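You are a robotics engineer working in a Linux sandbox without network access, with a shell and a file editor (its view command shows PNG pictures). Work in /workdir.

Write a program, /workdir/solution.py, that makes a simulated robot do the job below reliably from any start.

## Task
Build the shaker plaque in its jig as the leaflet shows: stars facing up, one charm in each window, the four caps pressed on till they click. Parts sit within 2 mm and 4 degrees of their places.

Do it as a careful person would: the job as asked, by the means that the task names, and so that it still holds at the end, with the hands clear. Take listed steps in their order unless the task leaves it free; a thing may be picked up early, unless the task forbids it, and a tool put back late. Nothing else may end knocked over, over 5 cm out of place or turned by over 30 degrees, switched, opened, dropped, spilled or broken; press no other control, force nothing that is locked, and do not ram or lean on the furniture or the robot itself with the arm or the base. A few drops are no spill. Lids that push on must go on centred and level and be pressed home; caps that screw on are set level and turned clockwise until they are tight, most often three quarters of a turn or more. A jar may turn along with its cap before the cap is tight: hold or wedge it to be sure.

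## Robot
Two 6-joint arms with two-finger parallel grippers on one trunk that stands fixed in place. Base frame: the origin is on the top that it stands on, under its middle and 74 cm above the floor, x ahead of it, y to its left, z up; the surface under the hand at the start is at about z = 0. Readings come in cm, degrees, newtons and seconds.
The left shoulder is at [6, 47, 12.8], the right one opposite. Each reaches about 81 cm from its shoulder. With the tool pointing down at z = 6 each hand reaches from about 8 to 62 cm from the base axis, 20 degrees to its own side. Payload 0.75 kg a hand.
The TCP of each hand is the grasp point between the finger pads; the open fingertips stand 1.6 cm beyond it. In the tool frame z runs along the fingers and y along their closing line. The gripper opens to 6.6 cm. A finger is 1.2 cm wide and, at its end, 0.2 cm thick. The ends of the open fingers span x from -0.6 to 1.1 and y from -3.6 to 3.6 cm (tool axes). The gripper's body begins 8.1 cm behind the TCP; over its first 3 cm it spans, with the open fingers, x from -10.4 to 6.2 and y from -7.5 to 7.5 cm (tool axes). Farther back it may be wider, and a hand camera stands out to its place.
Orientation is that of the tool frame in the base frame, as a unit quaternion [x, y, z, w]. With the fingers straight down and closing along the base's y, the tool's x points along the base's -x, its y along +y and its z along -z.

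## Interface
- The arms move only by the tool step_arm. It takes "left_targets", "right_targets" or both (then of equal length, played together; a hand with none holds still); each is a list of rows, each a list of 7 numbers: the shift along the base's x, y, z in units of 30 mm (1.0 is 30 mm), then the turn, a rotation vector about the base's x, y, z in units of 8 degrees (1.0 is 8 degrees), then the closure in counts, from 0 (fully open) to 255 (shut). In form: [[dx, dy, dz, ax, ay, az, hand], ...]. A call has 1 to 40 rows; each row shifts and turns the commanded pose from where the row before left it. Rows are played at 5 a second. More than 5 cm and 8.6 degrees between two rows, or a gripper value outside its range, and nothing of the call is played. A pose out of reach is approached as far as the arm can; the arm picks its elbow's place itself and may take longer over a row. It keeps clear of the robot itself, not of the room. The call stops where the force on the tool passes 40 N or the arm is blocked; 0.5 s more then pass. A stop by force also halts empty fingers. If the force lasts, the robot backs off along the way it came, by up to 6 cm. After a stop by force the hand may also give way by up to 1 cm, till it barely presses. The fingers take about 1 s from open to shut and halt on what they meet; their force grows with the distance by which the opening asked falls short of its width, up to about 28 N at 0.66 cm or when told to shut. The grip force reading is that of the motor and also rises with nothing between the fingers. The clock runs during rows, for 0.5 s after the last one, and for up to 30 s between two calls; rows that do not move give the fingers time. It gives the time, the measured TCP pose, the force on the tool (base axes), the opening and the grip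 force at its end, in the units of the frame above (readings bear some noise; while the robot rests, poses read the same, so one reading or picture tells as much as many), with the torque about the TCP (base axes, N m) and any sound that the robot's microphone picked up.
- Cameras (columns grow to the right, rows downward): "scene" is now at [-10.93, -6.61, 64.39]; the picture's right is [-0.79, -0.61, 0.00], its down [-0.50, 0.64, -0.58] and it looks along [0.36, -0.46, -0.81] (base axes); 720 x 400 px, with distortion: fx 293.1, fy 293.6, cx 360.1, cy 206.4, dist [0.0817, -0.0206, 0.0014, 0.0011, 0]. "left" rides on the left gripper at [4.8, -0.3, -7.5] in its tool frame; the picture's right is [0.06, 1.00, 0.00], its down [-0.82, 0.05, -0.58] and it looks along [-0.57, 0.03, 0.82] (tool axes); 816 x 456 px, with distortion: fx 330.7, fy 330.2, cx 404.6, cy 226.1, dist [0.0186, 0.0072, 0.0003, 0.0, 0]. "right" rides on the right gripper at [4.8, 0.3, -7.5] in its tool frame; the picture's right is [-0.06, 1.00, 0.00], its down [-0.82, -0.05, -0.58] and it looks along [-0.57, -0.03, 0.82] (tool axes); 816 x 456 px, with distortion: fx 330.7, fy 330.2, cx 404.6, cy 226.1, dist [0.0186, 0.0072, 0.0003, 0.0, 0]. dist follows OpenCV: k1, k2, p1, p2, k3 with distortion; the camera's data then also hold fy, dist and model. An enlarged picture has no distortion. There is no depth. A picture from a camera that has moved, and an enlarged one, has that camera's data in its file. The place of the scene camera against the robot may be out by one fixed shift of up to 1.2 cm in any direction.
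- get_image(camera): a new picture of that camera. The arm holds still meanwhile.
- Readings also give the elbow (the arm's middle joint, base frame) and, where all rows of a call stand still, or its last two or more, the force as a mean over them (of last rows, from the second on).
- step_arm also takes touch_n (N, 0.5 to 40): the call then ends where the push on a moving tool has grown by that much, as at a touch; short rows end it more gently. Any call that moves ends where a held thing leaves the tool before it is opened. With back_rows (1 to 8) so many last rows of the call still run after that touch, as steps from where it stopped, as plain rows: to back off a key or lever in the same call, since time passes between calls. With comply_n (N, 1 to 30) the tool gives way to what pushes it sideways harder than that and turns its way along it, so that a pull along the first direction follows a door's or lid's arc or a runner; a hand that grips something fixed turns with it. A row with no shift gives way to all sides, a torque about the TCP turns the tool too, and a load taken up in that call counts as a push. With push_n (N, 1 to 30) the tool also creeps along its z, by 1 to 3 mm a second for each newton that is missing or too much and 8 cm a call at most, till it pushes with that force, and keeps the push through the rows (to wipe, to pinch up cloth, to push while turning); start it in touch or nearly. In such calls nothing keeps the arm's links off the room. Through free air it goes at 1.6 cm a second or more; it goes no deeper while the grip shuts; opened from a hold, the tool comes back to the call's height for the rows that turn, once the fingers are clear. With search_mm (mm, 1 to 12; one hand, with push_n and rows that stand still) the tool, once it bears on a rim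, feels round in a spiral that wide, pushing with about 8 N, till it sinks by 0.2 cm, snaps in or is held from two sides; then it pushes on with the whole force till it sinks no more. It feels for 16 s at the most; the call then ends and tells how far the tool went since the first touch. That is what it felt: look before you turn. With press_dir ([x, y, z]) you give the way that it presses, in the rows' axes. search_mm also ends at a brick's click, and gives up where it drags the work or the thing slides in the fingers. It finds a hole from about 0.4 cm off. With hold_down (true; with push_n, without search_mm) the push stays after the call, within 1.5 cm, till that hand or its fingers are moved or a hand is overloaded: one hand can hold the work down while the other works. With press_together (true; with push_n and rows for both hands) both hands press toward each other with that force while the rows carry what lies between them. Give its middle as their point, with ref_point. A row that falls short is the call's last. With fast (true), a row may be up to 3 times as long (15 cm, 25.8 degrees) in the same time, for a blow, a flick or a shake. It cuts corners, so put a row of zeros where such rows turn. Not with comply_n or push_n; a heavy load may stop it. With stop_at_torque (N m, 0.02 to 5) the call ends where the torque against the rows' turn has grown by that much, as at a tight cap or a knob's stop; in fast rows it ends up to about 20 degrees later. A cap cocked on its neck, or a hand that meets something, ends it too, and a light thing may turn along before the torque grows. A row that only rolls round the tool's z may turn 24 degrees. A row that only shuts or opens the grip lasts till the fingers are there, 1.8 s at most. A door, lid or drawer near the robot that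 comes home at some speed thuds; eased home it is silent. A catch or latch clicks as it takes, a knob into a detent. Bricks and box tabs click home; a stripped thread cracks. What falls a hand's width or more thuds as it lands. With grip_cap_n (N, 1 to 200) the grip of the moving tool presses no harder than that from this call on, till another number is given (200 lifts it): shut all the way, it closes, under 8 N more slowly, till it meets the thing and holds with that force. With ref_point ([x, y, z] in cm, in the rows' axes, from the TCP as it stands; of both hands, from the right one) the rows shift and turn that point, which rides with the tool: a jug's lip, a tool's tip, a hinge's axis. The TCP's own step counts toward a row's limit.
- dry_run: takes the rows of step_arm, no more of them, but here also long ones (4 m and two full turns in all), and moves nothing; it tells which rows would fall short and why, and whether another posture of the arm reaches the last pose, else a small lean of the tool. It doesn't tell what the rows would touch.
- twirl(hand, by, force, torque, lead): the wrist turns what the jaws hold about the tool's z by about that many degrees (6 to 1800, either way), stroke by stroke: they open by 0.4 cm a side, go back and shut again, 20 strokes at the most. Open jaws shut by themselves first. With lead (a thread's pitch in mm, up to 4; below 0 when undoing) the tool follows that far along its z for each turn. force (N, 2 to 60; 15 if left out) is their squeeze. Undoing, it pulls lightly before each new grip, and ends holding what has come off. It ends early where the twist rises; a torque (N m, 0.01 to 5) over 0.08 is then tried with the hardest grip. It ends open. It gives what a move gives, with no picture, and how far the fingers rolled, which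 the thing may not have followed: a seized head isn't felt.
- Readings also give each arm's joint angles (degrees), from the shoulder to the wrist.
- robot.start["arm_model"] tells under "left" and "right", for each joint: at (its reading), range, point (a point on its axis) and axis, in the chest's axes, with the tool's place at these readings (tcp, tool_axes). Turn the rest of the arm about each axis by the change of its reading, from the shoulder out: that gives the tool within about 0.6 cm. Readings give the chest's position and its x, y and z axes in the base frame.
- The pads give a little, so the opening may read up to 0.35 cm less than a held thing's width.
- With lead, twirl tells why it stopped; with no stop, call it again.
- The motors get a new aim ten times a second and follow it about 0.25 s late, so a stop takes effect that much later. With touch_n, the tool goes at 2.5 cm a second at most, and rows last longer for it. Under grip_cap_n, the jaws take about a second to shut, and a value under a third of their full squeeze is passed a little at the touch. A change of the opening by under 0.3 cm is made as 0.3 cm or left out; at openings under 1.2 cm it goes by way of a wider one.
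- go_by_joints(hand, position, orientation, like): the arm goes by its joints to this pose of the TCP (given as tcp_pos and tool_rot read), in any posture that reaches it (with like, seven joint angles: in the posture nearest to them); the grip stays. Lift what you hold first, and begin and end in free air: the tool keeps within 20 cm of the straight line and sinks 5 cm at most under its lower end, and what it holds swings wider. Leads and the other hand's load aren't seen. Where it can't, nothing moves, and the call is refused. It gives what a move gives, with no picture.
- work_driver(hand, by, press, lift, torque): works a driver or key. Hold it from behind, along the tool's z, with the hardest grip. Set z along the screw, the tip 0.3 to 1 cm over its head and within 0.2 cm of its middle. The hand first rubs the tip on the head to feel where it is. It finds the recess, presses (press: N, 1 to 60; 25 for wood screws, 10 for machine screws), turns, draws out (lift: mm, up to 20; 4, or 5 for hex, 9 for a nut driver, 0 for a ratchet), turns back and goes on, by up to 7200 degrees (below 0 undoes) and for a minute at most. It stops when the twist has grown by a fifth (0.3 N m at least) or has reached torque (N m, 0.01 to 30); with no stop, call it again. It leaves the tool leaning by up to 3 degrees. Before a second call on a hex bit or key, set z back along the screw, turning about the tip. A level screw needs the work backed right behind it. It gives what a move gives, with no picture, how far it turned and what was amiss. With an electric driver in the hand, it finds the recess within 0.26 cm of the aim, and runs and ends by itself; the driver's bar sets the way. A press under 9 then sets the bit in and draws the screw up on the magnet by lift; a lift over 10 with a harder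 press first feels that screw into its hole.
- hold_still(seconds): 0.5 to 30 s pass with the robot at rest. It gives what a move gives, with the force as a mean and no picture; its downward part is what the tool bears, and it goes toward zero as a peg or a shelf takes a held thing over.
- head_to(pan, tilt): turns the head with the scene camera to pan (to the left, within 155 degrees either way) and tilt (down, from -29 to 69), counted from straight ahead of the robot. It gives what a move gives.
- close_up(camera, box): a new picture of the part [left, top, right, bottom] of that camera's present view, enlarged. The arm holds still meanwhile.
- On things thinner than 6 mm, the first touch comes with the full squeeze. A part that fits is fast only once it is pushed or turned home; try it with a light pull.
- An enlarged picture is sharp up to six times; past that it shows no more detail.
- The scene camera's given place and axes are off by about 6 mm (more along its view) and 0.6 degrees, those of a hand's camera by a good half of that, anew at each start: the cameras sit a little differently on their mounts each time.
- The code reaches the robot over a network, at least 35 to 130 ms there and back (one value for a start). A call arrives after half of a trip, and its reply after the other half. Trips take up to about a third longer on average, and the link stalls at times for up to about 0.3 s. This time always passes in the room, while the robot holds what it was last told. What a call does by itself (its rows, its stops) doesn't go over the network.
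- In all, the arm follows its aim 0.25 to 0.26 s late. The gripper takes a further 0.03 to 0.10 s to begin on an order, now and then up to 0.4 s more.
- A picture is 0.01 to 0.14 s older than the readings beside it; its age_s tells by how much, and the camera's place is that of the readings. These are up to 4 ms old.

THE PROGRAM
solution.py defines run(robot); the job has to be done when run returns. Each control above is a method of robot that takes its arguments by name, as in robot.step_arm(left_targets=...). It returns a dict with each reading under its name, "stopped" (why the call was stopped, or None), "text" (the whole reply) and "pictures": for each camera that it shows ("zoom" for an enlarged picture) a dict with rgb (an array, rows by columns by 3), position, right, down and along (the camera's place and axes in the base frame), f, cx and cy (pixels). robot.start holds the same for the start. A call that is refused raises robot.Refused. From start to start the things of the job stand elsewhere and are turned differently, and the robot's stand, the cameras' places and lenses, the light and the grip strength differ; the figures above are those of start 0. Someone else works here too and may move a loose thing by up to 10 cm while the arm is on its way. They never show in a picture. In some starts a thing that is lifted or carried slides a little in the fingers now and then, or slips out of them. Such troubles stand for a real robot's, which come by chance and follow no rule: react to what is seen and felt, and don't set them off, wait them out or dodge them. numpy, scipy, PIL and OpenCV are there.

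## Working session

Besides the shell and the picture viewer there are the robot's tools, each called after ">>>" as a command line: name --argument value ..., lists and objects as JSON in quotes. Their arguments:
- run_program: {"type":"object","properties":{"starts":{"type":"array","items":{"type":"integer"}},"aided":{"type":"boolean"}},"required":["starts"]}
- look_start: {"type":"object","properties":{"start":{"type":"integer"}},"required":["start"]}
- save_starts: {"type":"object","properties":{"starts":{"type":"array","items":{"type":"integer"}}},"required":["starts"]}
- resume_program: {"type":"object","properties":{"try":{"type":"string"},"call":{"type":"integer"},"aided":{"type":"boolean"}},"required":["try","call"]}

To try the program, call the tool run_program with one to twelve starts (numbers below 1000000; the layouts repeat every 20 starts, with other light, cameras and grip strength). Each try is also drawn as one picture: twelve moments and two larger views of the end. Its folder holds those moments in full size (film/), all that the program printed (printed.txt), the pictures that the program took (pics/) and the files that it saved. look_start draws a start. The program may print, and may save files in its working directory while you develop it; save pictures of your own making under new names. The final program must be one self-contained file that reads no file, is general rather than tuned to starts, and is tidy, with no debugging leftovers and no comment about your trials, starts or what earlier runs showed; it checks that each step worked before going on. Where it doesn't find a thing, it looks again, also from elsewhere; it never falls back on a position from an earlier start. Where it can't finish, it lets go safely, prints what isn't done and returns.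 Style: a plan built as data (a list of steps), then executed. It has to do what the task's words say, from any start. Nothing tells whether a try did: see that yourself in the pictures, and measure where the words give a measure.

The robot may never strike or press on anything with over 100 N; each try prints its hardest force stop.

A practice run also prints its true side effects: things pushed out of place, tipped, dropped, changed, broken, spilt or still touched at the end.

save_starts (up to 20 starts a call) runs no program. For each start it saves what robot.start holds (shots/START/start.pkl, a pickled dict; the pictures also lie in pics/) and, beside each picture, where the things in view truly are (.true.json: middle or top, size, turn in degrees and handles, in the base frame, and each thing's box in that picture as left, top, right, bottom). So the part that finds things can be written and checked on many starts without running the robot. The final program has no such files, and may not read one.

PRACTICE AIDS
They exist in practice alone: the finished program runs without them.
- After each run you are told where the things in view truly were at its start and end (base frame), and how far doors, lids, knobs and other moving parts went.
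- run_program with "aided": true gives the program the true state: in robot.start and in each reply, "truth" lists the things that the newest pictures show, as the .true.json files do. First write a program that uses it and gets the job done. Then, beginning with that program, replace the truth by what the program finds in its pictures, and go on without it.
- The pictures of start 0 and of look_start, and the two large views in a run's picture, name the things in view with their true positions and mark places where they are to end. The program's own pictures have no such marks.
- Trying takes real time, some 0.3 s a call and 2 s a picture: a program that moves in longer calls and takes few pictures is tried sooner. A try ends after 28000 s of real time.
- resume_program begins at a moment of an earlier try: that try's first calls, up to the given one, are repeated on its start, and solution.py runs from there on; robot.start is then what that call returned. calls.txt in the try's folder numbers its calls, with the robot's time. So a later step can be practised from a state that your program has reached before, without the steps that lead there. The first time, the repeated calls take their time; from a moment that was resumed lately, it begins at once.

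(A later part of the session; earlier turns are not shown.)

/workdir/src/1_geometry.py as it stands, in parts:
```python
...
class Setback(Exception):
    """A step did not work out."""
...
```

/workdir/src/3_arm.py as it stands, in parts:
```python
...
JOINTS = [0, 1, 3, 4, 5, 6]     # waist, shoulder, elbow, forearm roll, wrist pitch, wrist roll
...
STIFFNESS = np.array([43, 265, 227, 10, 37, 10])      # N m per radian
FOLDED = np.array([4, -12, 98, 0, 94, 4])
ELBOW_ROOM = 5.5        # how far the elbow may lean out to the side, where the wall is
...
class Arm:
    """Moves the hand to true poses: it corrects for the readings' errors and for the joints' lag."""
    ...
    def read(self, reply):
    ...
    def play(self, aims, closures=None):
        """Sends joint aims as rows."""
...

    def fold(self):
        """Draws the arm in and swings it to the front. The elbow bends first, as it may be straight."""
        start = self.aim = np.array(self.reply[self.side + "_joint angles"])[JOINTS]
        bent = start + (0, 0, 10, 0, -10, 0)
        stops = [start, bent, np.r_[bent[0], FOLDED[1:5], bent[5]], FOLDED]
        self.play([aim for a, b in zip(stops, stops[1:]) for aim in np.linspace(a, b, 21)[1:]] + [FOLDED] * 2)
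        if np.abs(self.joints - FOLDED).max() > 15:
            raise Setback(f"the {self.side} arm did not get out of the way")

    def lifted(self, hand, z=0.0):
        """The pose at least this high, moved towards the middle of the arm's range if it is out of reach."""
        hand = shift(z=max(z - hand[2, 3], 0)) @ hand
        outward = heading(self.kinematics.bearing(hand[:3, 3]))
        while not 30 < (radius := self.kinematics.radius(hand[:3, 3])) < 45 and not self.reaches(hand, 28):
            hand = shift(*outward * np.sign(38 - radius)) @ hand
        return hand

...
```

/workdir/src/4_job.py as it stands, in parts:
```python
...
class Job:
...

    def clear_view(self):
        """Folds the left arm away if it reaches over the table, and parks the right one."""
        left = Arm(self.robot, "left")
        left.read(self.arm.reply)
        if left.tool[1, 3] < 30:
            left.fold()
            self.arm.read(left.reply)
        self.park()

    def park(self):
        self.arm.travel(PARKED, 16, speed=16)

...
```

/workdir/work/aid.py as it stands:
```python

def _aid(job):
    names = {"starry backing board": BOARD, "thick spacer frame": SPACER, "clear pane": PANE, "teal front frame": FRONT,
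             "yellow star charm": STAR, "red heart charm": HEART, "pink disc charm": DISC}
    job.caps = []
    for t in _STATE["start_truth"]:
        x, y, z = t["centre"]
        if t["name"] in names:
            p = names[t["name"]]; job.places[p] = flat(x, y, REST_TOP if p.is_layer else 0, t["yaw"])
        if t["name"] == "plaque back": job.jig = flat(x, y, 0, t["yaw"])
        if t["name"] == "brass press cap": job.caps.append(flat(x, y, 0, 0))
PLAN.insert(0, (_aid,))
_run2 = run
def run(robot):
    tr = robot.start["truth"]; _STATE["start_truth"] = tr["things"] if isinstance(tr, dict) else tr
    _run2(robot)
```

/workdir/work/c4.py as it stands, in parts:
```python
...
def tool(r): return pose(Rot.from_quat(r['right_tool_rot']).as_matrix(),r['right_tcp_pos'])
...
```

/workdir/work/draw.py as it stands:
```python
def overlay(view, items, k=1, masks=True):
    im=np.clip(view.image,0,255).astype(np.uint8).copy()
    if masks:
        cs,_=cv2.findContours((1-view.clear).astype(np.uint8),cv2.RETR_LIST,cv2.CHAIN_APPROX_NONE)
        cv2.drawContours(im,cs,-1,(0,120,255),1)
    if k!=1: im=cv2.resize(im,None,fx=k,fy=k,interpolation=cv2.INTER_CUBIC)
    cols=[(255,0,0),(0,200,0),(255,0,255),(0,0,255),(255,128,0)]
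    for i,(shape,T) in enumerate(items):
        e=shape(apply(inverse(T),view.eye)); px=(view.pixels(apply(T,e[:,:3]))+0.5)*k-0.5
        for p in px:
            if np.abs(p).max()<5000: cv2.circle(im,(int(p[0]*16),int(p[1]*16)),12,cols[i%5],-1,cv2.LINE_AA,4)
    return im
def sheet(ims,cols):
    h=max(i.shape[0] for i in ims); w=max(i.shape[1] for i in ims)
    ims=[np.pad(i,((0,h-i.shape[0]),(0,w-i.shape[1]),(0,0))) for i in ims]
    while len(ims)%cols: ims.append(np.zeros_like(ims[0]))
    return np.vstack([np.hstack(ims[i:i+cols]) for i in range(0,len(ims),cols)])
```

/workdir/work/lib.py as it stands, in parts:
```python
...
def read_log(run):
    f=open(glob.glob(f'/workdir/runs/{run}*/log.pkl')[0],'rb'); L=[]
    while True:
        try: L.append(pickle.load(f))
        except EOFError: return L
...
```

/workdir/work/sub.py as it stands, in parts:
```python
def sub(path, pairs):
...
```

>>> run_program --starts '[1006,1003]' --aided true

```text
start 1006: the program ran to its end; ended at 96 s after 28 calls; force stops 0; side effects: none; picture: runs/020_start1006/film.png
truly, at the start (base frame, cm): starry backing board middle [38.0, -24.0, 1.6], turned -92.0 degrees; thick spacer frame middle [20.9, -43.7, 1.9], turned -90.0 degrees; clear pane middle [29.9, -44.0, 1.6], turned -86.0 degrees; teal front frame middle [39.4, -43.6, 1.6], turned -96.0 degrees; yellow star charm middle [30.7, -6.2, 0.5], turned 8.0 degrees; red heart charm middle [9.8, -5.6, 0.5], turned -93.0 degrees; pink disc charm middle [6.9, -19.9, 0.5], turned -177.0 degrees; brass press cap middle [36.9, -11.7, 0.7], turned 146.0 degrees; brass press cap middle [24.2, -2.4, 0.7], turned 5.0 degrees; brass press cap middle [16.1, 10.5, 0.7], turned -34.0 degrees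; brass press cap middle [15.3, -23.8, 0.7], turned -18.0 degrees; yellow dotty washi roll middle [29.9, 7.3, 0.8], turned 164.0 degrees; red dotty washi roll middle [21.9, 7.3, 0.8], turned 90.0 degrees; thumb nut middle [38.9, 10.8, 0.7], turned 90.0 degrees; blue dotty washi roll middle [29.9, 15.3, 0.8], turned -85.0 degrees; pink dotty washi roll middle [21.9, 15.3, 0.8], turned -11.0 degrees
truly, at the end (base frame, cm): starry backing board middle [38.0, -24.0, 1.6], turned -92.0 degrees; thick spacer frame middle [20.9, -43.7, 1.9], turned -90.0 degrees; clear pane middle [29.9, -44.0, 1.6], turned -86.0 degrees; teal front frame middle [39.4, -43.6, 1.6], turned -96.0 degrees; yellow star charm middle [30.7, -6.2, 0.5], turned 8.0 degrees; red heart charm middle [9.8, -5.6, 0.5], turned -93.0 degrees; pink disc charm middle [6.9, -19.9, 0.5], turned -177.0 degrees; brass press cap middle [36.9, -11.7, 0.7], turned 146.0 degrees; brass press cap middle [24.2, -2.4, 0.7], turned 5.0 degrees; brass press cap middle [16.1, 10.5, 0.7], turned -34.0 degrees; brass press cap middle [15.3, -23.8, 0.7], turned -18.0 degrees; yellow dotty washi roll middle [29.9, 7.3, 0.8], turned 164.0 degrees; red dotty washi roll middle [21.9, 7.3, 0.8], turned 90.0 degrees; thumb nut middle [38.9, 10.8, 0.7], turned 90.0 degrees; blue dotty washi roll middle [29.9, 15.3, 0.8], turned -85.0 degrees; pink dotty washi roll middle [21.9, 15.3, 0.8], turned -11.0 degrees
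Setback: the arm stopped: stopped in row 40 (left hand): the arm was blocked; the commanded pose is now the measured one
Setback: the arm stopped: stopped in row 40 (left hand): the arm was blocked; the commanded pose is now the measured one
Setback: the arm cannot reach that far
Setback: the arm stopped: stopped in row 40 (left hand): the arm was blocked; the commanded pose is now the measured one
Setback: the arm stopped: stopped in row 40 (left hand): the arm was blocked; the commanded pose is now the measured one
Setback: the arm stopped: stopped in row 40 (left hand): the arm was blocked; the commanded pose is now the measured one
Setback: the arm stopped: stopped in row 40 (left hand): the arm was blocked; the commanded pose is now the measured one
Setback: the arm cannot reach that far
Setback: the arm cannot reach that far
Not done: clear the view.

start 1003: the program ran to its end; ended at 17 s after 4 calls; force stops 0; side effects: none; picture: runs/020_start1003/film.png
truly, at the start (base frame, cm): starry backing board middle [38.5, -23.7, 1.6], turned -90.0 degrees; thick spacer frame middle [20.9, -43.7, 1.9], turned -90.0 degrees; clear pane middle [29.9, -43.5, 1.6], turned -91.0 degrees; teal front frame middle [38.1, -43.8, 1.6], turned -92.0 degrees; yellow star charm middle [29.6, 1.3, 0.5], turned 115.0 degrees; red heart charm middle [24.1, 1.8, 0.5], turned -116.0 degrees; pink disc charm middle [12.3, -20.9, 0.5], turned -107.0 degrees; brass press cap middle [19.3, -31.2, 0.7], turned -27.0 degrees; brass press cap middle [29.0, -7.9, 0.7], turned -161.0 degrees; brass press cap middle [34.2, -8.4, 0.7], turned 138.0 degrees; brass press cap middle [20.4, -20.0, 0.7], turned 81.0 degrees; yellow dotty washi roll middle [29.9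, 7.3, 0.8], turned 164.0 degrees; red dotty washi roll middle [21.9, 7.3, 0.8], turned 90.0 degrees; thumb nut middle [38.9, 10.8, 0.7], turned 90.0 degrees; blue dotty washi roll middle [29.9, 15.3, 0.8], turned -85.0 degrees; pink dotty washi roll middle [21.9, 15.3, 0.8], turned -11.0 degrees
truly, at the end (base frame, cm): starry backing board middle [38.5, -23.7, 1.6], turned -90.0 degrees; thick spacer frame middle [20.9, -43.7, 1.9], turned -90.0 degrees; clear pane middle [29.9, -43.5, 1.6], turned -91.0 degrees; teal front frame middle [38.1, -43.8, 1.6], turned -92.0 degrees; yellow star charm middle [29.6, 1.3, 0.5], turned 115.0 degrees; red heart charm middle [24.1, 1.8, 0.5], turned -116.0 degrees; pink disc charm middle [12.3, -20.9, 0.5], turned -107.0 degrees; brass press cap middle [19.3, -31.2, 0.7], turned -27.0 degrees; brass press cap middle [29.0, -7.9, 0.7], turned -161.0 degrees; brass press cap middle [34.2, -8.4, 0.7], turned 138.0 degrees; brass press cap middle [20.4, -20.0, 0.7], turned 81.0 degrees; orange dotty washi roll middle [29.9, 44.3, 0.8], turned 127.0 degrees; keeper bar middle [38.9, 49.8, 0.5], turned -90.0 degrees; iron stand base middle [28.9, 29.8, 5.1], turned -90.0 degrees; washi stand leaflet middle [58.3, 29.8, 13.3], turned -90.0 degrees; shaker plaque leaflet middle [53.7, -39.4, 13.3], turned -89.0 degrees
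The plaque is built.
```

```bash
cd /workdir/work; python - <<'E'
from lib import *
for run in ('020_start1006','020_start1003'):
  L=read_log(run)
  for n,k,r in L[:11]:
    if n=='start' or 'left_targets' in k: print(r['time_s'],r['left_tcp_pos'],r['left_joint angles'],r['left_ft_force'],r.get('stopped'),r.get('text','')[:160].split('time_s')[0])
L=read_log('020_start1006'); print(np.array(L[1][1]['left_targets'])[[0,1,10,19,20,21,30,39]])
E
```

```text
0.0 [28.83, -0.82, 21.57] [64.5, 50.6, 0.0, 10.8, 0.0, 119.5, 64.3] [0.2, 0.0, -0.6] None 
9.2 [28.0, 0.93, 25.43] [64.5, 50.7, 0.0, 2.0, 0.0, 126.7, 64.3] [-2.1, 2.8, -3.2] stopped in row 40 (left hand): the arm was blocked; the commanded pose is now the measured one 
20.9 [28.2, 0.52, 23.57] [64.5, 52.2, 0.0, 3.2, 0.0, 126.1, 64.3] [-2.8, 3.7, -4.4] stopped in row 40 (left hand): the arm was blocked; the commanded pose is now the measured one 
28.6 [28.9, -0.92, 20.94] [64.5, 55.5, 0.0, 2.2, 0.1, 123.3, 64.3] [1.6, -2.8, 1.6] None 
40.3 [27.94, 1.04, 25.89] [64.4, 50.1, 0.0, 2.2, 0.1, 126.7, 64.3] [-0.8, 4.1, -2.5] stopped in row 40 (left hand): the arm was blocked; the commanded pose is now the measured one 
0.0 [28.83, -0.73, 21.65] [64.4, 48.9, 0.0, 14.1, 0.0, 118.0, 64.1] [-0.1, 0.5, -0.4] None 
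8.7 [18.69, 20.47, 25.59] [64.5, -12.2, 0.0, 98.0, 0.0, 94.1, 64.2] [2.3, -2.7, 1.8] None 
13.8 [35.45, 44.99, 25.69] [3.7, -12.1, 0.0, 97.8, 0.4, 94.1, 4.1] [1.6, -1.0, 0.8] None 
[[ 0.02 -0.04 -0.08  0.   -0.    0.    0.  ]
 [ 0.02 -0.04 -0.08  0.   -0.    0.    0.  ]
 [ 0.02 -0.03 -0.08  0.   -0.    0.    0.  ]
 [ 0.01 -0.03 -0.08  0.   -0.    0.    0.  ]
 [-0.1   0.21  0.36 -0.01 -0.    0.    0.  ]
 [-0.11  0.24  0.34 -0.01 -0.    0.    0.  ]
 [-0.2   0.41  0.14 -0.01 -0.    0.    0.  ]
 [-0.23  0.49 -0.12 -0.01 -0.    0.    0.  ]]
```

```bash
cd /workdir/work; python - <<'E'
from sub import sub
sub('../src/4_job.py',[
(("    def clear_view(self):","    def park(self):"),'''    def clear_view(self):
        """Takes the left arm away if it reaches over the table, and parks the right one."""
        left = Arm(self.robot, "left")
        left.read(self.arm.reply)
        if left.tool[1, 3] < 30:
            left.swing_aside()
        if left.tool[1, 3] < 30:
            raise Setback("the left arm is in the way")
        self.park()

''')])
sub('../src/3_arm.py',[
("FOLDED = np.array([4, -12, 98, 0, 94, 4])","ASIDE = np.array([4, 22, 24, 0, 100, 4])"),
(("    def fold(self","    def lifted(self"),"""    def swing_aside(self):
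        \"\"\"Raises the outstretched arm and swings it to the front; from straight, its elbow may not bend.\"\"\"
        self.aim = np.array(self.reply[self.side + "_joint angles"])[JOINTS]
        raised_up = np.r_[self.aim[0], ASIDE[1:5], self.aim[5]]
        self.play([*np.linspace(self.aim, raised_up, 16)[1:], *np.linspace(raised_up, ASIDE, 24), ASIDE])

"""),
])
E
cd ..; ./build.sh dev probe1
```

```text
1823 lines
```

>>> run_program --starts '[1006,22]' --aided true

```text
start 1006: the program ran to its end; ended at 12 s after 3 calls; force stops 0; side effects: none; picture: runs/021_start1006/film.png
truly, at the start (base frame, cm): starry backing board middle [38.0, -24.0, 1.6], turned -92.0 degrees; thick spacer frame middle [20.9, -43.7, 1.9], turned -90.0 degrees; clear pane middle [29.9, -44.0, 1.6], turned -86.0 degrees; teal front frame middle [39.4, -43.6, 1.6], turned -96.0 degrees; yellow star charm middle [30.7, -6.2, 0.5], turned 8.0 degrees; red heart charm middle [9.8, -5.6, 0.5], turned -93.0 degrees; pink disc charm middle [6.9, -19.9, 0.5], turned -177.0 degrees; brass press cap middle [36.9, -11.7, 0.7], turned 146.0 degrees; brass press cap middle [24.2, -2.4, 0.7], turned 5.0 degrees; brass press cap middle [16.1, 10.5, 0.7], turned -34.0 degrees; brass press cap middle [15.3, -23.8, 0.7], turned -18.0 degrees; yellow dotty washi roll middle [29.9, 7.3, 0.8], turned 164.0 degrees; red dotty washi roll middle [21.9, 7.3, 0.8], turned 90.0 degrees; thumb nut middle [38.9, 10.8, 0.7], turned 90.0 degrees; blue dotty washi roll middle [29.9, 15.3, 0.8], turned -85.0 degrees; pink dotty washi roll middle [21.9, 15.3, 0.8], turned -11.0 degrees
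truly, at the end (base frame, cm): starry backing board middle [38.0, -24.0, 1.6], turned -92.0 degrees; thick spacer frame middle [20.9, -43.7, 1.9], turned -90.0 degrees; clear pane middle [29.9, -44.0, 1.6], turned -86.0 degrees; teal front frame middle [39.4, -43.6, 1.6], turned -96.0 degrees; yellow star charm middle [30.7, -6.2, 0.5], turned 8.0 degrees; red heart charm middle [9.8, -5.6, 0.5], turned -93.0 degrees; pink disc charm middle [6.9, -19.9, 0.5], turned -177.0 degrees; brass press cap middle [36.9, -11.7, 0.7], turned 146.0 degrees; brass press cap middle [24.2, -2.4, 0.7], turned 5.0 degrees; brass press cap middle [16.1, 10.5, 0.7], turned -34.0 degrees; brass press cap middle [15.3, -23.8, 0.7], turned -18.0 degrees; washi stand leaflet middle [58.3, 29.8, 13.3], turned -90.0 degrees; plaque back middle [27.9, -23.2, 2.8], turned -90.0 degrees; shaker plaque leaflet middle [57.1, -29.5, 13.3], turned -90.0 degrees
The plaque is built.

start 22: the program ran to its end; ended at 4 s after 2 calls; force stops 0; side effects: none; picture: runs/021_start22/film.png
truly, at the start (base frame, cm): starry backing board middle [38.9, -23.2, 1.6], turned -90.0 degrees; thick spacer frame middle [20.9, -43.7, 1.9], turned -90.0 degrees; clear pane middle [29.9, -43.7, 1.6], turned -90.0 degrees; teal front frame middle [38.9, -43.7, 1.6], turned -90.0 degrees; yellow star charm middle [10.7, -24.2, 0.5], turned 39.0 degrees; red heart charm middle [10.6, -7.3, 0.5], turned -79.0 degrees; pink disc charm middle [3.1, -17.3, 0.5], turned -138.0 degrees; brass press cap middle [11.8, -18.6, 0.7], turned 8.0 degrees; brass press cap middle [41.0, -0.3, 0.7], turned -76.0 degrees; brass press cap middle [35.1, -9.9, 0.7], turned -35.0 degrees; brass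 press cap middle [20.6, -22.0, 0.7], turned -6.0 degrees; keeper bar middle [38.9, 49.8, 0.5], turned -90.0 degrees; orange dotty washi roll middle [29.9, 44.3, 0.8], turned 127.0 degrees; plaque back middle [27.9, -23.2, 2.8], turned -90.0 degrees; shaker plaque leaflet middle [54.9, -39.4, 13.3], turned -85.0 degrees; washi stand leaflet middle [58.3, 29.8, 13.3], turned -90.0 degrees
truly, at the end (base frame, cm): starry backing board middle [38.9, -23.2, 1.6], turned -90.0 degrees; thick spacer frame middle [20.9, -43.7, 1.9], turned -90.0 degrees; clear pane middle [29.9, -43.7, 1.6], turned -90.0 degrees; teal front frame middle [38.9, -43.7, 1.6], turned -90.0 degrees; yellow star charm middle [10.7, -24.2, 0.5], turned 39.0 degrees; red heart charm middle [10.6, -7.3, 0.5], turned -79.0 degrees; pink disc charm middle [3.1, -17.3, 0.5], turned -138.0 degrees; brass press cap middle [11.8, -18.6, 0.7], turned 8.0 degrees; brass press cap middle [41.0, -0.3, 0.7], turned -76.0 degrees; brass press cap middle [35.1, -9.9, 0.7], turned -35.0 degrees; brass press cap middle [20.6, -22.0, 0.7], turned -6.0 degrees; keeper bar middle [38.9, 49.8, 0.5], turned -90.0 degrees; orange dotty washi roll middle [29.9, 44.3, 0.8], turned 127.0 degrees; washi stand leaflet middle [58.3, 29.8, 13.3], turned -90.0 degrees; iron stand base middle [28.9, 29.8, 5.1], turned -90.0 degrees; shaker plaque leaflet middle [54.9, -39.4, 13.3], turned -85.0 degrees
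The plaque is built.
```

```bash
cd /workdir && cat build.sh && wc -l src/*.py && cat src/1_geometry.py
```

```text
#!/bin/bash
# usage: build.sh [trailers...]
cd /workdir
python - "$@" <<'PY'
import sys,glob
s='\n\n'.join(open(f).read().rstrip('\n')+'\n' for f in sorted(glob.glob('src/[0-9]_*.py')))
for t in sys.argv[1:]: s+=open('work/'+t+'.py').read()
open('solution.py','w').write(s); compile(s,'s','exec'); print(len(s.splitlines()),'lines')
PY
  289 src/1_geometry.py
  351 src/2_vision.py
  350 src/3_arm.py
  758 src/4_job.py
 1748 total
"""Builds the shaker plaque in its jig with the right arm.

The head camera finds the parts. The hand camera calibrates the arm against the jig, measures each
part before it is gripped and again in the fingers, and checks it once it is placed.
Lengths are in cm, angles in degrees, forces in N. Poses are 4 x 4 matrices.
"""
import re
from dataclasses import dataclass
from itertools import product

import cv2
import numpy as np
from scipy.optimize import least_squares
from scipy.spatial.transform import Rotation


class Setback(Exception):
    """A step did not work out."""


# ---------------------------------------------------------------- poses

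def pose(rotation=np.eye(3), position=(0, 0, 0)):
    T = np.eye(4)
    T[:3, :3], T[:3, 3] = rotation, position
    return T


def shift(x=0.0, y=0.0, z=0.0):
    return pose(position=(x, y, z))


def turn(vector):
    return pose(cv2.Rodrigues(np.radians(np.asarray(vector, float)))[0])


def twist(six):
    """The pose made of a shift and a rotation vector."""
    return shift(*six[:3]) @ turn(six[3:6])


def flat(x, y, z, yaw):
    return twist((x, y, z, 0, 0, yaw))


def inverse(T):
    return pose(T[:3, :3].T, -T[:3, :3].T @ T[:3, 3])


def apply(T, points):
    return np.asarray(points, float) @ T[:3, :3].T + T[:3, 3]


def gap(A, B=np.eye(4)):
    """The shift and the rotation vector that lead from B to A, in the axes that both are given in."""
    rotation = Rotation.from_matrix(A[:3, :3] @ B[:3, :3].T)
    return np.r_[A[:3, 3] - B[:3, 3], rotation.as_rotvec(degrees=True)]


def unit(vectors):
    return vectors / (np.linalg.norm(vectors, axis=-1, keepdims=True) + 1e-12)


def squared_up(matrix):
    u, _, vt = np.linalg.svd(np.asarray(matrix, float))
    return u @ vt


def wrap(angle, period=360.0):
    return (angle + period / 2) % period - period / 2


def yaw_of(T):
    return np.degrees(np.arctan2(T[1, 0], T[0, 0]))


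def tilt_of(T):
    return np.degrees(np.arccos(np.clip(T[2, 2], -1, 1)))


def level(T):
    return flat(*T[:3, 3], yaw_of(T))


def distance(A, B):
    """How far two poses are apart, seen from above."""
    return np.linalg.norm(A[:2, 3] - B[:2, 3])


def heading(yaw):
    return np.array([np.cos(np.radians(yaw)), np.sin(np.radians(yaw)), 0.0])


FLIP = turn((0, 180, 0))


def pointing_down(position, yaw, lean=0.0):
    """A hand pose whose camera looks along yaw; lean swings the fingertips that way too."""
    return flat(*position, yaw) @ turn((0, -lean, 0)) @ FLIP


# ---------------------------------------------------------------- shapes
# An edge sample is a row of a point, the edge's direction, a direction into the thing,
# and the change of log colour that is expected on the way in (zeros where any will do).

ANY = (0, 0, 0)
LIGHTER = (1, 1, 1)
YELLOWER = (0.5, 0.5, -1)
UP = np.array([0.0, 0.0, 1.0])


def chain_edges(corners, step, change, inward=None, closed=True):
    """Samples along a polyline; the thing lies to its left unless inward gives the direction."""
    corners = np.vstack([corners, corners[:1]]) if closed else np.asarray(corners, float)
    sides = np.diff(corners, axis=0)
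    run = np.r_[0, np.cumsum(np.linalg.norm(sides, axis=1))]
    count = max(int(run[-1] / step), 4)
    at = (np.arange(count) + 0.5) * run[-1] / count
    side = np.searchsorted(run, at) - 1
    along = unit(sides[side])
    points = corners[side] + along * (at - run[side])[:, None]
    into = np.cross(UP, along) if inward is None else np.broadcast_to(inward, points.shape)
    return np.c_[points, along, into, np.tile(change, (count, 1))]


def raised(outline, z):
    return np.c_[outline, np.full(len(outline), z)]


def rectangle(length, width, x=0.0):
    return np.array([(-1, -1), (1, -1), (1, 1), (-1, 1)]) * (length / 2, width / 2) + (x, 0)


def circle(radius, centre=(0, 0), count=32):
    angles = np.arange(count) * 2 * np.pi / count
    return radius * np.c_[np.cos(angles), np.sin(angles)] + centre


def star_outline(outer=1.25, inner=0.75):
    return np.array([(inner if i % 2 else outer) * heading(90 + 36 * i)[:2] for i in range(10)])


def heart_outline(width=2.3):
    t = -np.linspace(0, 2 * np.pi, 64, endpoint=False)
    y = 13 * np.cos(t) - 5 * np.cos(2 * t) - 2 * np.cos(3 * t) - np.cos(4 * t)
    return np.c_[16 * np.sin(t) ** 3, y - (y.max() + y.min()) / 2] * width / 32


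def turned_edges(profile, centre, eye, step, change):
    """The silhouette of an upright convex body of revolution with these (radius, z) rings."""
    points = np.vstack([raised(circle(radius, centre), z) for radius, z in profile])
    middle = points.mean(0)
    along = unit(middle - eye)
    across = unit(np.cross(along, (0.01, 0.02, 1)))
    rays = points - eye
    seen = np.c_[rays @ across, rays @ np.cross(along, across)] / (rays @ along)[:, None]
    hull = points[cv2.convexHull(seen.astype(np.float32) * 1000, returnPoints=False)[:, 0]]
    edges = chain_edges(hull, step, change)
    edges[:, 6:9] = unit(middle - edges[:, :3])
    return edges


def unhidden(edges, eye, low, high):
    """The samples that a box between the corners low and high does not hide from the eye."""
    rays = eye - edges[:, :3] + 1e-9
    a, b = (np.array(low) - edges[:, :3]) / rays, (np.array(high) - edges[:, :3]) / rays
    enter, leave = np.minimum(a, b).max(1), np.maximum(a, b).min(1)
    return edges[(leave <= np.maximum(enter, 0)) | (enter >= 1)]


@dataclass(eq=False)
class Part:
    """A flat part. Its origin is the middle of its underside."""
    name: str
    outline: np.ndarray
    height: float
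    symmetry: float             # the least turn that leaves it looking the same; 0 if round
    hue: float                  # direction of its (red - green, blue - green) log colour
    change: tuple               # log colour step from the table onto it
    openings: tuple = ()
    profile: tuple = ()         # (radius, z) rings, for a body of revolution
    plain_walls: bool = False   # its walls lack the colour of its top

    @property
    def radius(self):
        return np.linalg.norm(self.outline, axis=1).max()

    @property
    def is_layer(self):
        return self.radius > 5

    def middle(self, place):
        return apply(place, (0, 0, self.height / 2))

    def corners(self):
        return np.vstack([raised(self.outline, 0), raised(self.outline, self.height)])

    def edges(self, eye):
        if self.profile:
            (radius, z), change = (self.profile[0], ANY) if eye[2] < 0 else (self.profile[1], self.change)
            rim = chain_edges(raised(circle(radius), z), 0.04, ANY)
            facing = rim[:, 6:9] @ unit(eye * (1, 1, 0)) < -0.6
            bore = chain_edges(raised(circle(BORE_RADIUS), 0), 0.04, ANY)
            return np.vstack([turned_edges(self.profile, (0, 0), eye, 0.04, change), rim[facing]]
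                             + ([bore] if eye[2] < -0.3 * np.linalg.norm(eye[:2]) else []))
        step = 0.15 if self.is_layer else 0.05
        top = chain_edges(raised(self.outline, self.height), step, self.change)
        inner = [chain_edges(raised(o[::-1], self.height), 0.08, ANY) for o in self.openings]
        if self.plain_walls:
            return np.vstack([top] + inner)
        facing = ((eye - top[:, :3]) * top[:, 6:9]).sum(1) < 0
        foot = top[facing]
        foot[:, 2], foot[:, 6:9] = 0, UP
        top[facing, 9:] = ANY
        return np.vstack([top if self.height > 0.35 else top[~facing], foot] + inner)


POSTS = np.array([(-6.9, -1.6), (-6.9, 1.6), (6.9, -1.6), (6.9, 1.6)])
POST_RADIUS, POST_TIP_RADIUS, POST_TAPER, POST_TOP = 0.24, 0.14, 0.2, 4.7
JIG_RIM, JIG_TOP, BACK_RIM, BACK_TOP = 1.5, 1.6, 1.9, 2.0
REST_TOP = 1.4
BORE_RADIUS = 0.27
WINDOW = 3.2

PLATE = rectangle(16, 5)
JIG_OUTLINE = rectangle(20, 8)
HOLES = tuple(circle(0.3, post) for post in POSTS)
WINDOWS = tuple(rectangle(WINDOW, WINDOW, x) for x in (-4, 0, 4))

JIG = Part("jig", JIG_OUTLINE, JIG_TOP, 180, -58, YELLOWER)
BOARD = Part("starry board", PLATE, 0.3, 180, 112, (-0.6, -0.4, 1),
             tuple(circle(0.375, post) for post in POSTS), plain_walls=True)
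SPACER = Part("spacer frame", PLATE, 1.0, 180, 0, ANY, HOLES + WINDOWS)
PANE = Part("clear pane", PLATE, 0.3, 180, 160, (-1, 0.5, 0.5), HOLES)
FRONT = Part("teal front frame", PLATE, 0.4, 180, 180, (-1, 0.5, 0.5), HOLES + WINDOWS)
STAR = Part("star charm", star_outline(), 0.9, 72, -84, YELLOWER)
HEART = Part("heart charm", heart_outline(), 0.9, 360, -3, (1, -0.5, -0.5))
DISC = Part("disc charm", circle(1.15, count=48), 0.9, 0, 26, (0.7, -1, 0.3))
CAP = Part("cap", circle(0.72), 1.3, 0, -74, (0.65, 0.65, -0.85), profile=((0.72, 0), (0.72, 1.04), (0.42, 1.3)))

LAYERS = (BOARD, SPACER, PANE, FRONT)


def seat_height(layer):
    """The height of a layer's underside in the finished plaque."""
    return BACK_TOP + sum(below.height for below in LAYERS[:LAYERS.index(layer)])


def far_rim(outline, z, eye, change):
    """The stretches of a bevelled rim that stand out against what lies behind them."""
    edges = chain_edges(raised(outline, z), 0.15, change)
    return edges[((eye - edges[:, :3]) * edges[:, 6:9]).sum(1) > -0.5]


def jig_edges(eye, stack_top):
    screws = [chain_edges(raised(circle(0.4, (x, 0)), JIG_TOP + 0.02), 0.08, (-0.5, -0.5, 1)) for x in (-9, 9)]
    edges = np.vstack([far_rim(JIG_OUTLINE, JIG_RIM, eye, YELLOWER)] + screws)
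    return unhidden(edges, eye, (-8.15, -2.65, 0), (8.15, 2.65, stack_top))


def post_edges(eye, stack_top, posts=POSTS):
    edges = [far_rim(PLATE, BACK_RIM, eye, LIGHTER)] if stack_top == BACK_TOP else []
    for post in posts:
        shaft = turned_edges(((POST_RADIUS, stack_top), (POST_RADIUS, POST_TOP - POST_TAPER)), post, eye, 0.06, ANY)
        edges += [shaft[shaft[:, 2] < POST_TOP - POST_TAPER - 0.05],
                  chain_edges(raised(circle(POST_TIP_RADIUS, post), POST_TOP), 0.04, ANY)]
    return np.vstack(edges)


# The hand's frame has the tool's axes and its origin midway between the ends of the fingers.
FINGER_HULLS = (
    np.array([(0.5, 0, 0), (-0.5, 0, 0), (0.5, 0.2, 0), (-0.5, 0.2, 0),
              (1.45, 2.5, -5), (1.45, 0.55, -5), (-2.5, 0.55, -5), (-2.5, 2.5, -5)]),
    np.array([(x + 0.85, y, z - 6.0) for x, z in circle(1.35, count=12) for y in (0.6, 3.3)]),
    np.array([(-2.46, 0.55, -5), (-3.33, 0.8, -7.2), (-3.33, 6, -7.2), (1, 3.6, -7), (1, 0.8, -7)]),
)


def finger_edges(eye, opening):
    near, far = np.array([0.49, 0, 0]), np.array([-0.49, 0, 0])
    outer = near + (0, 0.195, 0)
    lines = ((near, far, (0, 1, 0)), (far, far + (-1.577, 0.459, -4), (0, 1, 0)),
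             (outer, outer + (0.382, 0.916, -2), (-1, -1, 0)))
    edges = np.vstack([chain_edges([a, b], 0.06, (-1, -1, -1), inward, closed=False)[1:-1]
                       for a, b, inward in lines])
    edges[:, 1] += opening / 2
    return np.vstack([edges, edges * np.r_[np.tile((1, -1, 1), 3), 1, 1, 1]])
```

```bash
cd /workdir && cat src/2_vision.py
```

```text
# ---------------------------------------------------------------- pictures

def camera_pose(picture):
    axes = np.stack([picture["right"], picture["down"], picture["along"]], 1)
    return pose(squared_up(axes), picture["position"])


class View:
    """A picture with its lens and the pose of its camera."""

    def __init__(self, picture, camera):
        self.pose = camera
        self.image = cv2.GaussianBlur(np.asarray(picture["rgb"], np.float32), (0, 0), 0.6)
        self.size = np.array(self.image.shape[1::-1])
        self.focal = np.array([picture["f"], picture.get("fy", picture["f"])])
        self.centre = np.array([picture["cx"], picture["cy"]])
        self.distortion = np.array(picture.get("dist", np.zeros(5)), float)
        self.clear = np.ones(self.image.shape[:2], np.uint8)

    @property
    def eye(self):
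        return self.pose[:3, 3]

    def pixels(self, points):
        local = apply(inverse(self.pose), points)
        depth = np.maximum(local[..., 2], 0.3)
        x, y = local[..., 0] / depth, local[..., 1] / depth
        k1, k2, p1, p2, k3 = self.distortion
        r2 = np.minimum(x * x + y * y, 2.5)
        gain = 1 + r2 * (k1 + r2 * (k2 + r2 * k3))
        bent = [x * gain + 2 * p1 * x * y + p2 * (r2 + 2 * x * x),
                y * gain + 2 * p2 * x * y + p1 * (r2 + 2 * y * y)]
        return np.stack(bent, -1) * self.focal + self.centre

    def shows(self, pixels, margin=3):
        inside = ((pixels >= margin) & (pixels < self.size - 1 - margin)).all(-1)
        index = np.round(pixels[inside]).astype(int)
        inside[inside] = self.clear[index[:, 1], index[:, 0]] > 0
        return inside

    def cover(self, points, margin=0.0):
        """Leaves out the part of the picture that the convex hull of these points takes up."""
        pixels = np.clip(self.pixels(points), -5000, 5000)
        hull = cv2.convexHull(np.round(pixels).astype(np.int32))
        cv2.fillConvexPoly(self.clear, hull, 0)
        width = round(2 * margin * self.focal[0] / np.linalg.norm(points[0] - self.eye))
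        cv2.polylines(self.clear, [hull], True, 0, max(width, 1))

    def box(self, points, widest=6.0):
        """The part of the picture to enlarge so as to see these points."""
        pixels = self.pixels(points)
        low, high = np.maximum(pixels.min(0), 0), np.minimum(pixels.max(0), self.size)
        half = self.size * np.clip(((high - low) / self.size).max(), 1 / widest, 1) / 2
        middle = np.clip((low + high) / 2, half, self.size - half)
        return [int(v) for v in np.r_[middle - half, middle + half]]

    def light(self, points):
        """The log brightness at these points."""
        column, row = np.clip(np.round(self.pixels(points)), 0, self.size - 1).astype(int).T
        return np.log(self.image[row, column, 1] + 8)

    def white(self):
        """The log colour of the grey table."""
        logs = np.log(self.image[::4, ::4][self.clear[::4, ::4] > 0] + 8)
        logs = logs[logs[:, 1] > np.percentile(logs[:, 1], 25)]
        tints = logs - logs[:, 1:2]
        grey = np.zeros(3)
        for limit in (0.25, 0.12, 0.06):
            near = np.linalg.norm(tints - grey, axis=1) < limit
            if near.sum() > 20:
                grey = np.median(tints[near], axis=0)
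        return grey + np.median(logs[near, 1] if near.any() else logs[:, 1])


# ---------------------------------------------------------------- fitting shapes to edges

NO_EDGE = 1e3


def find_edges(view, pixels, normals, changes, reach):
    """For each sample, how far along its normal the three strongest fitting edges lie."""
    steps = np.arange(-reach - 4, reach + 4.01, 0.5)
    tangents = normals[:, ::-1] * (1, -1)
    profile = 0
    for side in (-1.5, -0.5, 0.5, 1.5):
        at = ((pixels + side * tangents)[:, None] + steps[:, None] * normals[:, None]).astype(np.float32)
        profile += cv2.remap(view.image, at[..., 0], at[..., 1], cv2.INTER_LINEAR,
                             borderMode=cv2.BORDER_REPLICATE) / 4
    slope = np.linalg.norm(profile[:, 9:-5] - profile[:, 5:-9], axis=2) / 2
    tint = np.einsum("nsc,nc->ns", np.log(profile + 8), changes)
    expected = np.maximum(tint[:, 11:-5] - tint[:, 5:-11], tint[:, 16:] - tint[:, :-16] - 0.05)
    fitting = (expected > 0.012) | ~changes.any(1)[:, None]
    before, here, after = slope[:, :-2], slope[:, 1:-1], slope[:, 2:]
    peaks = np.where((here > before) & (here >= after) & (here > 1.8) & fitting, here, 0)
    peaks[peaks < 0.25 * peaks.max(1, keepdims=True)] = 0
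    offsets = steps[8:-8] + 0.25 * (before - after) / np.minimum(before - 2 * here + after, -1e-6)
    best = np.argsort(-peaks, axis=1)[:, :3]
    return np.where(np.take_along_axis(peaks, best, 1) > 0, np.take_along_axis(offsets, best, 1), NO_EDGE)


@dataclass
class Match:
    """One body's edge samples in one view, and the edges found near them."""
    view: View
    body: int
    points: np.ndarray
    pixels: np.ndarray
    normals: np.ndarray
    offsets: np.ndarray
    reach: float
    scale: float    # pixels per cm


def match_edges(view, body, edges_of, T, reach):
    edges = edges_of(apply(inverse(T), view.eye))
    pixels = view.pixels(apply(T, edges[:, :3]))
    shown = view.shows(pixels)
    edges, pixels = edges[shown], pixels[shown]
    if len(edges) == 0:
        return None
    along, inward = (view.pixels(apply(T, edges[:, :3] + 0.01 * edges[:, i:i + 3])) - pixels for i in (3, 6))
    normals = unit(along[:, ::-1] * (1, -1))
    normals *= np.where((normals * inward).sum(1) < 0, -1, 1)[:, None]
    scale = view.focal[0] / np.median(apply(inverse(view.pose) @ T, edges[:, :3])[:, 2])
    reach = float(np.clip(reach * scale, 2, 60))
    offsets = find_edges(view, pixels, normals, edges[:, 9:], reach)
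    return Match(view, body, edges[:, :3], pixels, normals, offsets, reach, scale)


@dataclass
class Fit:
    values: np.ndarray
    poses: list
    agreement: np.ndarray   # for each body, the share of its samples that lie on an edge
    information: np.ndarray


def fit_edges(views, shapes, place, spread, reaches, start=None):
    """Finds the values, zero on average with this spread, at which place() puts the shapes on edges."""
    prior = np.diag(1 / np.square(spread))
    values = np.zeros(len(spread)) if start is None else np.array(start, float)
    for reach in reaches:
        matches = [match_edges(view, body, shape, T, reach)
                   for body, (shape, T) in enumerate(zip(shapes, place(values))) for view in views]
        matches = [m for m in matches if m]
        if not matches:
            return Fit(values, place(values), np.zeros(len(shapes)), prior)

        def drift(trial):
            poses = place(trial)
            return np.concatenate([((m.view.pixels(apply(poses[m.body], m.points)) - m.pixels)
                                    * m.normals).sum(1) for m in matches])

        def each(field):
            return np.concatenate([np.full(len(m.points), getattr(m, field)) for m in matches])

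        slopes = np.stack([drift(values + step) / 1e-3 for step in np.eye(len(values)) * 1e-3], 1)
        offsets = np.vstack([m.offsets for m in matches])
        change = np.zeros(len(values))
        for share in np.geomspace(0.6, 0.2, 6):
            misses = (slopes @ change)[:, None] - offsets
            miss = np.take_along_axis(misses, np.abs(misses).argmin(1)[:, None], 1)[:, 0]
            width = np.maximum(share * each("reach"), 0.6)
            weight = 1 / (1 + (miss / width) ** 2) ** 2 / (3 * width) ** 2
            information = (slopes.T * weight) @ slopes + prior
            change -= np.linalg.solve(information, slopes.T @ (weight * miss) + prior @ (values + change))
        values = values + change
    on_edge = np.abs(miss) < np.maximum(1.0, 0.025 * each("scale"))
    counts = [each("body") == body for body in range(len(shapes))]
    agreement = np.array([on_edge[c].sum() / max(c.sum(), 25) for c in counts])
    return Fit(values, place(values), agreement, information)


def fit_pose(views, shape, guess, spread, reaches, starts=(None,)):
    """The best fit of one shape near a guessed pose; spread and starts are in the shape's axes."""
    fits = [fit_edges(views, [shape], lambda v: [guess @ twist(v)], spread, reaches, start) for start in starts]
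    return max(fits, key=lambda fit: fit.agreement[0])


def shows_bore(view, face):
    """Whether a cap's face has the sharp, dark hole of its open end."""
    def step(centre):
        inner, outer = (apply(face, raised(circle(BORE_RADIUS + d, centre), 0)) for d in (-0.025, 0.025))
        return np.median(view.light(outer) - view.light(inner))

    return max(map(step, [(0, 0), *circle(0.03, count=8)])) > 0.33


# ---------------------------------------------------------------- finding parts by colour

def ramp(values, low, high):
    return np.clip((values - low) / (high - low), 0, 1)


class Chart:
    """Views redrawn from above on a level plane, as log colours against the table's."""

    def __init__(self, views, low, high, z, scale):
        self.low, self.z, self.scale, self.eye = np.array(low, float), z, scale, views[0].eye
        xs, ys = (np.arange(a, b, 1 / scale) for a, b in zip(low, high))
        grid = np.stack([*np.meshgrid(xs, ys), np.full((len(ys), len(xs)), z)], -1)
        logs = np.zeros(grid.shape, np.float32)
        self.seen = np.zeros(grid.shape[:2], bool)
        for view in views:
            pixels = view.pixels(grid).astype(np.float32)
            shown = view.shows(pixels, 1)
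            colours = np.log(cv2.remap(view.image, pixels[..., 0], pixels[..., 1], cv2.INTER_LINEAR) + 8)
            shared, fresh = shown & self.seen, shown & ~self.seen
            white = np.median((colours - logs)[shared], axis=0) if shared.sum() > 200 else view.white()
            logs[fresh] = (colours - white)[fresh]
            self.seen |= fresh
        self.light = logs[..., 1]
        self.red, self.blue = logs[..., 0] - self.light, logs[..., 2] - self.light
        self.vividness = np.hypot(self.red, self.blue)

    def disc(self, radius):
        return cv2.getStructuringElement(cv2.MORPH_ELLIPSE, (2 * round(radius * self.scale) + 1,) * 2)

    def clutter(self):
        """A mask of all that is not bare table, which is the largest stretch of smooth grey."""
        light = cv2.GaussianBlur(self.light, (0, 0), 0.15 * self.scale)
        steps = cv2.morphologyEx(light, cv2.MORPH_GRADIENT, self.disc(0.4))
        plain = (steps < 0.07) & (self.vividness < 0.12) & self.seen
        labels = cv2.connectedComponents(plain.astype(np.uint8), connectivity=4)[1]
        return labels != 1 + np.bincount(labels.ravel(), minlength=2)[1:].argmax()

    def cells(self, points):
        return (np.asarray(points)[..., :2] - self.low) * self.scale

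    def values(self, grid, points):
        """The values of a grid of cells at these points."""
        column, row = np.clip(np.round(self.cells(points)).astype(int), 0, np.array(grid.shape[::-1]) - 1).T
        return grid[row, column]

    def fill(self, outline):
        """A mask of the cells within an outline."""
        mask = np.zeros(self.seen.shape, np.uint8)
        cv2.fillPoly(mask, [np.round(self.cells(outline) * 16).astype(np.int32)], 1, shift=4)
        return mask > 0

    def shadow(self, part, place, margin):
        """A mask of the cells in which a part shows, with a margin round it."""
        rays = apply(place, part.corners()) - self.eye
        landed = self.eye + rays * ((self.z - self.eye[2]) / rays[:, 2:])
        mask = self.fill(cv2.convexHull(landed[:, :2].astype(np.float32))[:, 0])
        return cv2.dilate(mask.astype(np.uint8), self.disc(margin)) > 0

    def likeness(self, part):
        """How much each cell has the colour of a part, from 0 to 1."""
        if part is SPACER:
            return ramp(self.light, -0.2, 0.6) * ramp(self.vividness, 0.2, 0.1)
        if part is PANE:
            return ramp(0.4 * self.blue - self.red, -0.03, 0.11) * ramp(self.vividness, 0.35, 0.2)
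        off = np.abs(wrap(np.degrees(np.arctan2(self.blue, self.red)) - part.hue))
        faint, vivid = (0.25, 0.45) if part in (STAR, FRONT) else (0.12, 0.26)
        spread = {BOARD: 25, FRONT: 20, HEART: 12, DISC: 13, STAR: 10, CAP: 11, JIG: 14}[part]
        return ramp(off, 1.6 * spread, 0.8 * spread) * ramp(self.vividness, faint, vivid)

    def stencil(self, part, yaw, slant):
        """Weights that sum to 1 over a part's silhouette and to -1 over a border round it."""
        border = 0.8 if part.is_layer else 0.45
        half = int((part.radius + border + np.linalg.norm(slant)) * self.scale) + 1
        mask = np.zeros((2 * half + 1,) * 2, np.uint8)

        def draw(outline, offset, value):
            corners = (outline @ flat(0, 0, 0, yaw)[:2, :2].T + offset) * self.scale + half
            cv2.fillPoly(mask, [np.round(corners * 16).astype(np.int32)], value, shift=4)

        for share in np.linspace(0.2 if part.profile else 0, 1, 6):
            draw(part.outline * (1 - 0.45 / (part.radius * self.scale)), slant * share, 1)
        for opening in part.openings:
            draw(opening, 0, 0)
        around = cv2.dilate(mask, self.disc(border)) - mask
        return (mask / mask.sum() - around / around.sum()).astype(np.float32)

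    def find(self, part, yaws=None, count=1, ignore=None):
        """The best (score, pose) matches of a part whose top lies in the chart's plane."""
        likeness = self.likeness(part).astype(np.float32)
        seen = self.seen if ignore is None else self.seen & ~ignore
        likeness[~seen] = 0
        if yaws is None:
            yaws = np.arange(0, max(part.symmetry, 1), 3 if part.is_layer else 8)
        middle = self.low + np.array(self.seen.shape[::-1]) / (2 * self.scale)
        slant = (self.eye[:2] - middle) * part.height / (self.eye[2] - self.z + part.height)
        scores = np.array([cv2.filter2D(likeness, -1, self.stencil(part, yaw, slant),
                                        borderType=cv2.BORDER_CONSTANT) for yaw in yaws])
        best, found = scores.max(0), []
        for _ in range(count):
            row, column = np.unravel_index(best.argmax(), best.shape)
            x, y = self.low + np.array([column, row]) / self.scale
            yaw = yaws[scores[:, row, column].argmax()]
            found.append((float(best[row, column]), flat(x, y, self.z - part.height, yaw)))
            cv2.circle(best, (int(column), int(row)), int(1.5 * min(part.radius, 2) * self.scale), -1, -1)
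        return found


# ---------------------------------------------------------------- the head camera's survey

TABLE = ((-4, -66), (66, 18))
TILES = [raised(rectangle(32, 38) + (x, y), 0) for x in (12, 41) for y in (-39, -4)]
HEAD_AIM = {"pan": -27, "tilt": 60}
LEAFLET_SLOPE = 1.7


def head_views(robot):
    robot.head_to(**HEAD_AIM)
    picture = robot.get_image(camera="scene")["pictures"]["scene"]
    wide = View(picture, camera_pose(picture))
    pictures = [robot.close_up(camera="scene", box=wide.box(tile))["pictures"]["zoom"] for tile in TILES]
    return [View(picture, camera_pose(picture)) for picture in pictures]


def usual_height(part):
    """The height of a part's underside where it waits to be built in."""
    return REST_TOP if part in LAYERS else 0.0


def table_chart(views, part):
    return Chart(views, *TABLE, usual_height(part) + part.height, 4 if part.is_layer else 8)


class Room:
    """Where the jig is, where the table is bare, and where big things such as the leaflets stand."""

    def __init__(self, views):
        self.chart = chart = Chart(views, *TABLE, 0, 4)
        found = {part: table_chart(views, part).find(part)[0] for part in (JIG, BOARD, SPACER, FRONT)}
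        score, jig = found[JIG]
        if score < 0.4:
            raise Setback("the jig is not in view")
        self.jig = flat(*jig[:3, 3], wrap(yaw_of(jig) + 90, 180) - 90)
        clutter = chart.clutter()
        self.free = cv2.distanceTransform((~clutter).astype(np.uint8), cv2.DIST_L2, 5) / chart.scale
        for part, (_, place) in found.items():
            clutter &= ~chart.shadow(part, place, 1.5)
        big = cv2.morphologyEx(clutter.astype(np.uint8), cv2.MORPH_OPEN, chart.disc(6))
        inside, outside = (cv2.distanceTransform(mask, cv2.DIST_L2, 5) for mask in (big, 1 - big))
        self.depth = (inside - outside) / chart.scale

    def big_things(self, chart):
        """A mask of their cells in another chart of the whole table."""
        return cv2.resize(self.depth, chart.seen.shape[::-1]) > 0.5

    def intrusion(self, points):
        """How far these points come into the space kept for the big things, which slope like leaflets."""
        return max((self.chart.values(self.depth, points) + 1.5 - points[:, 2] / LEAFLET_SLOPE).max(), 0)

    def spare_place(self):
        """The barest spot of the table beside the jig."""
        spots = np.array([apply(self.jig, (x, y, 0)) for x in np.arange(-20, 3.0) for y in np.arange(-13, 6.0)])
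        return spots[self.chart.values(self.free, spots).argmax()]
```

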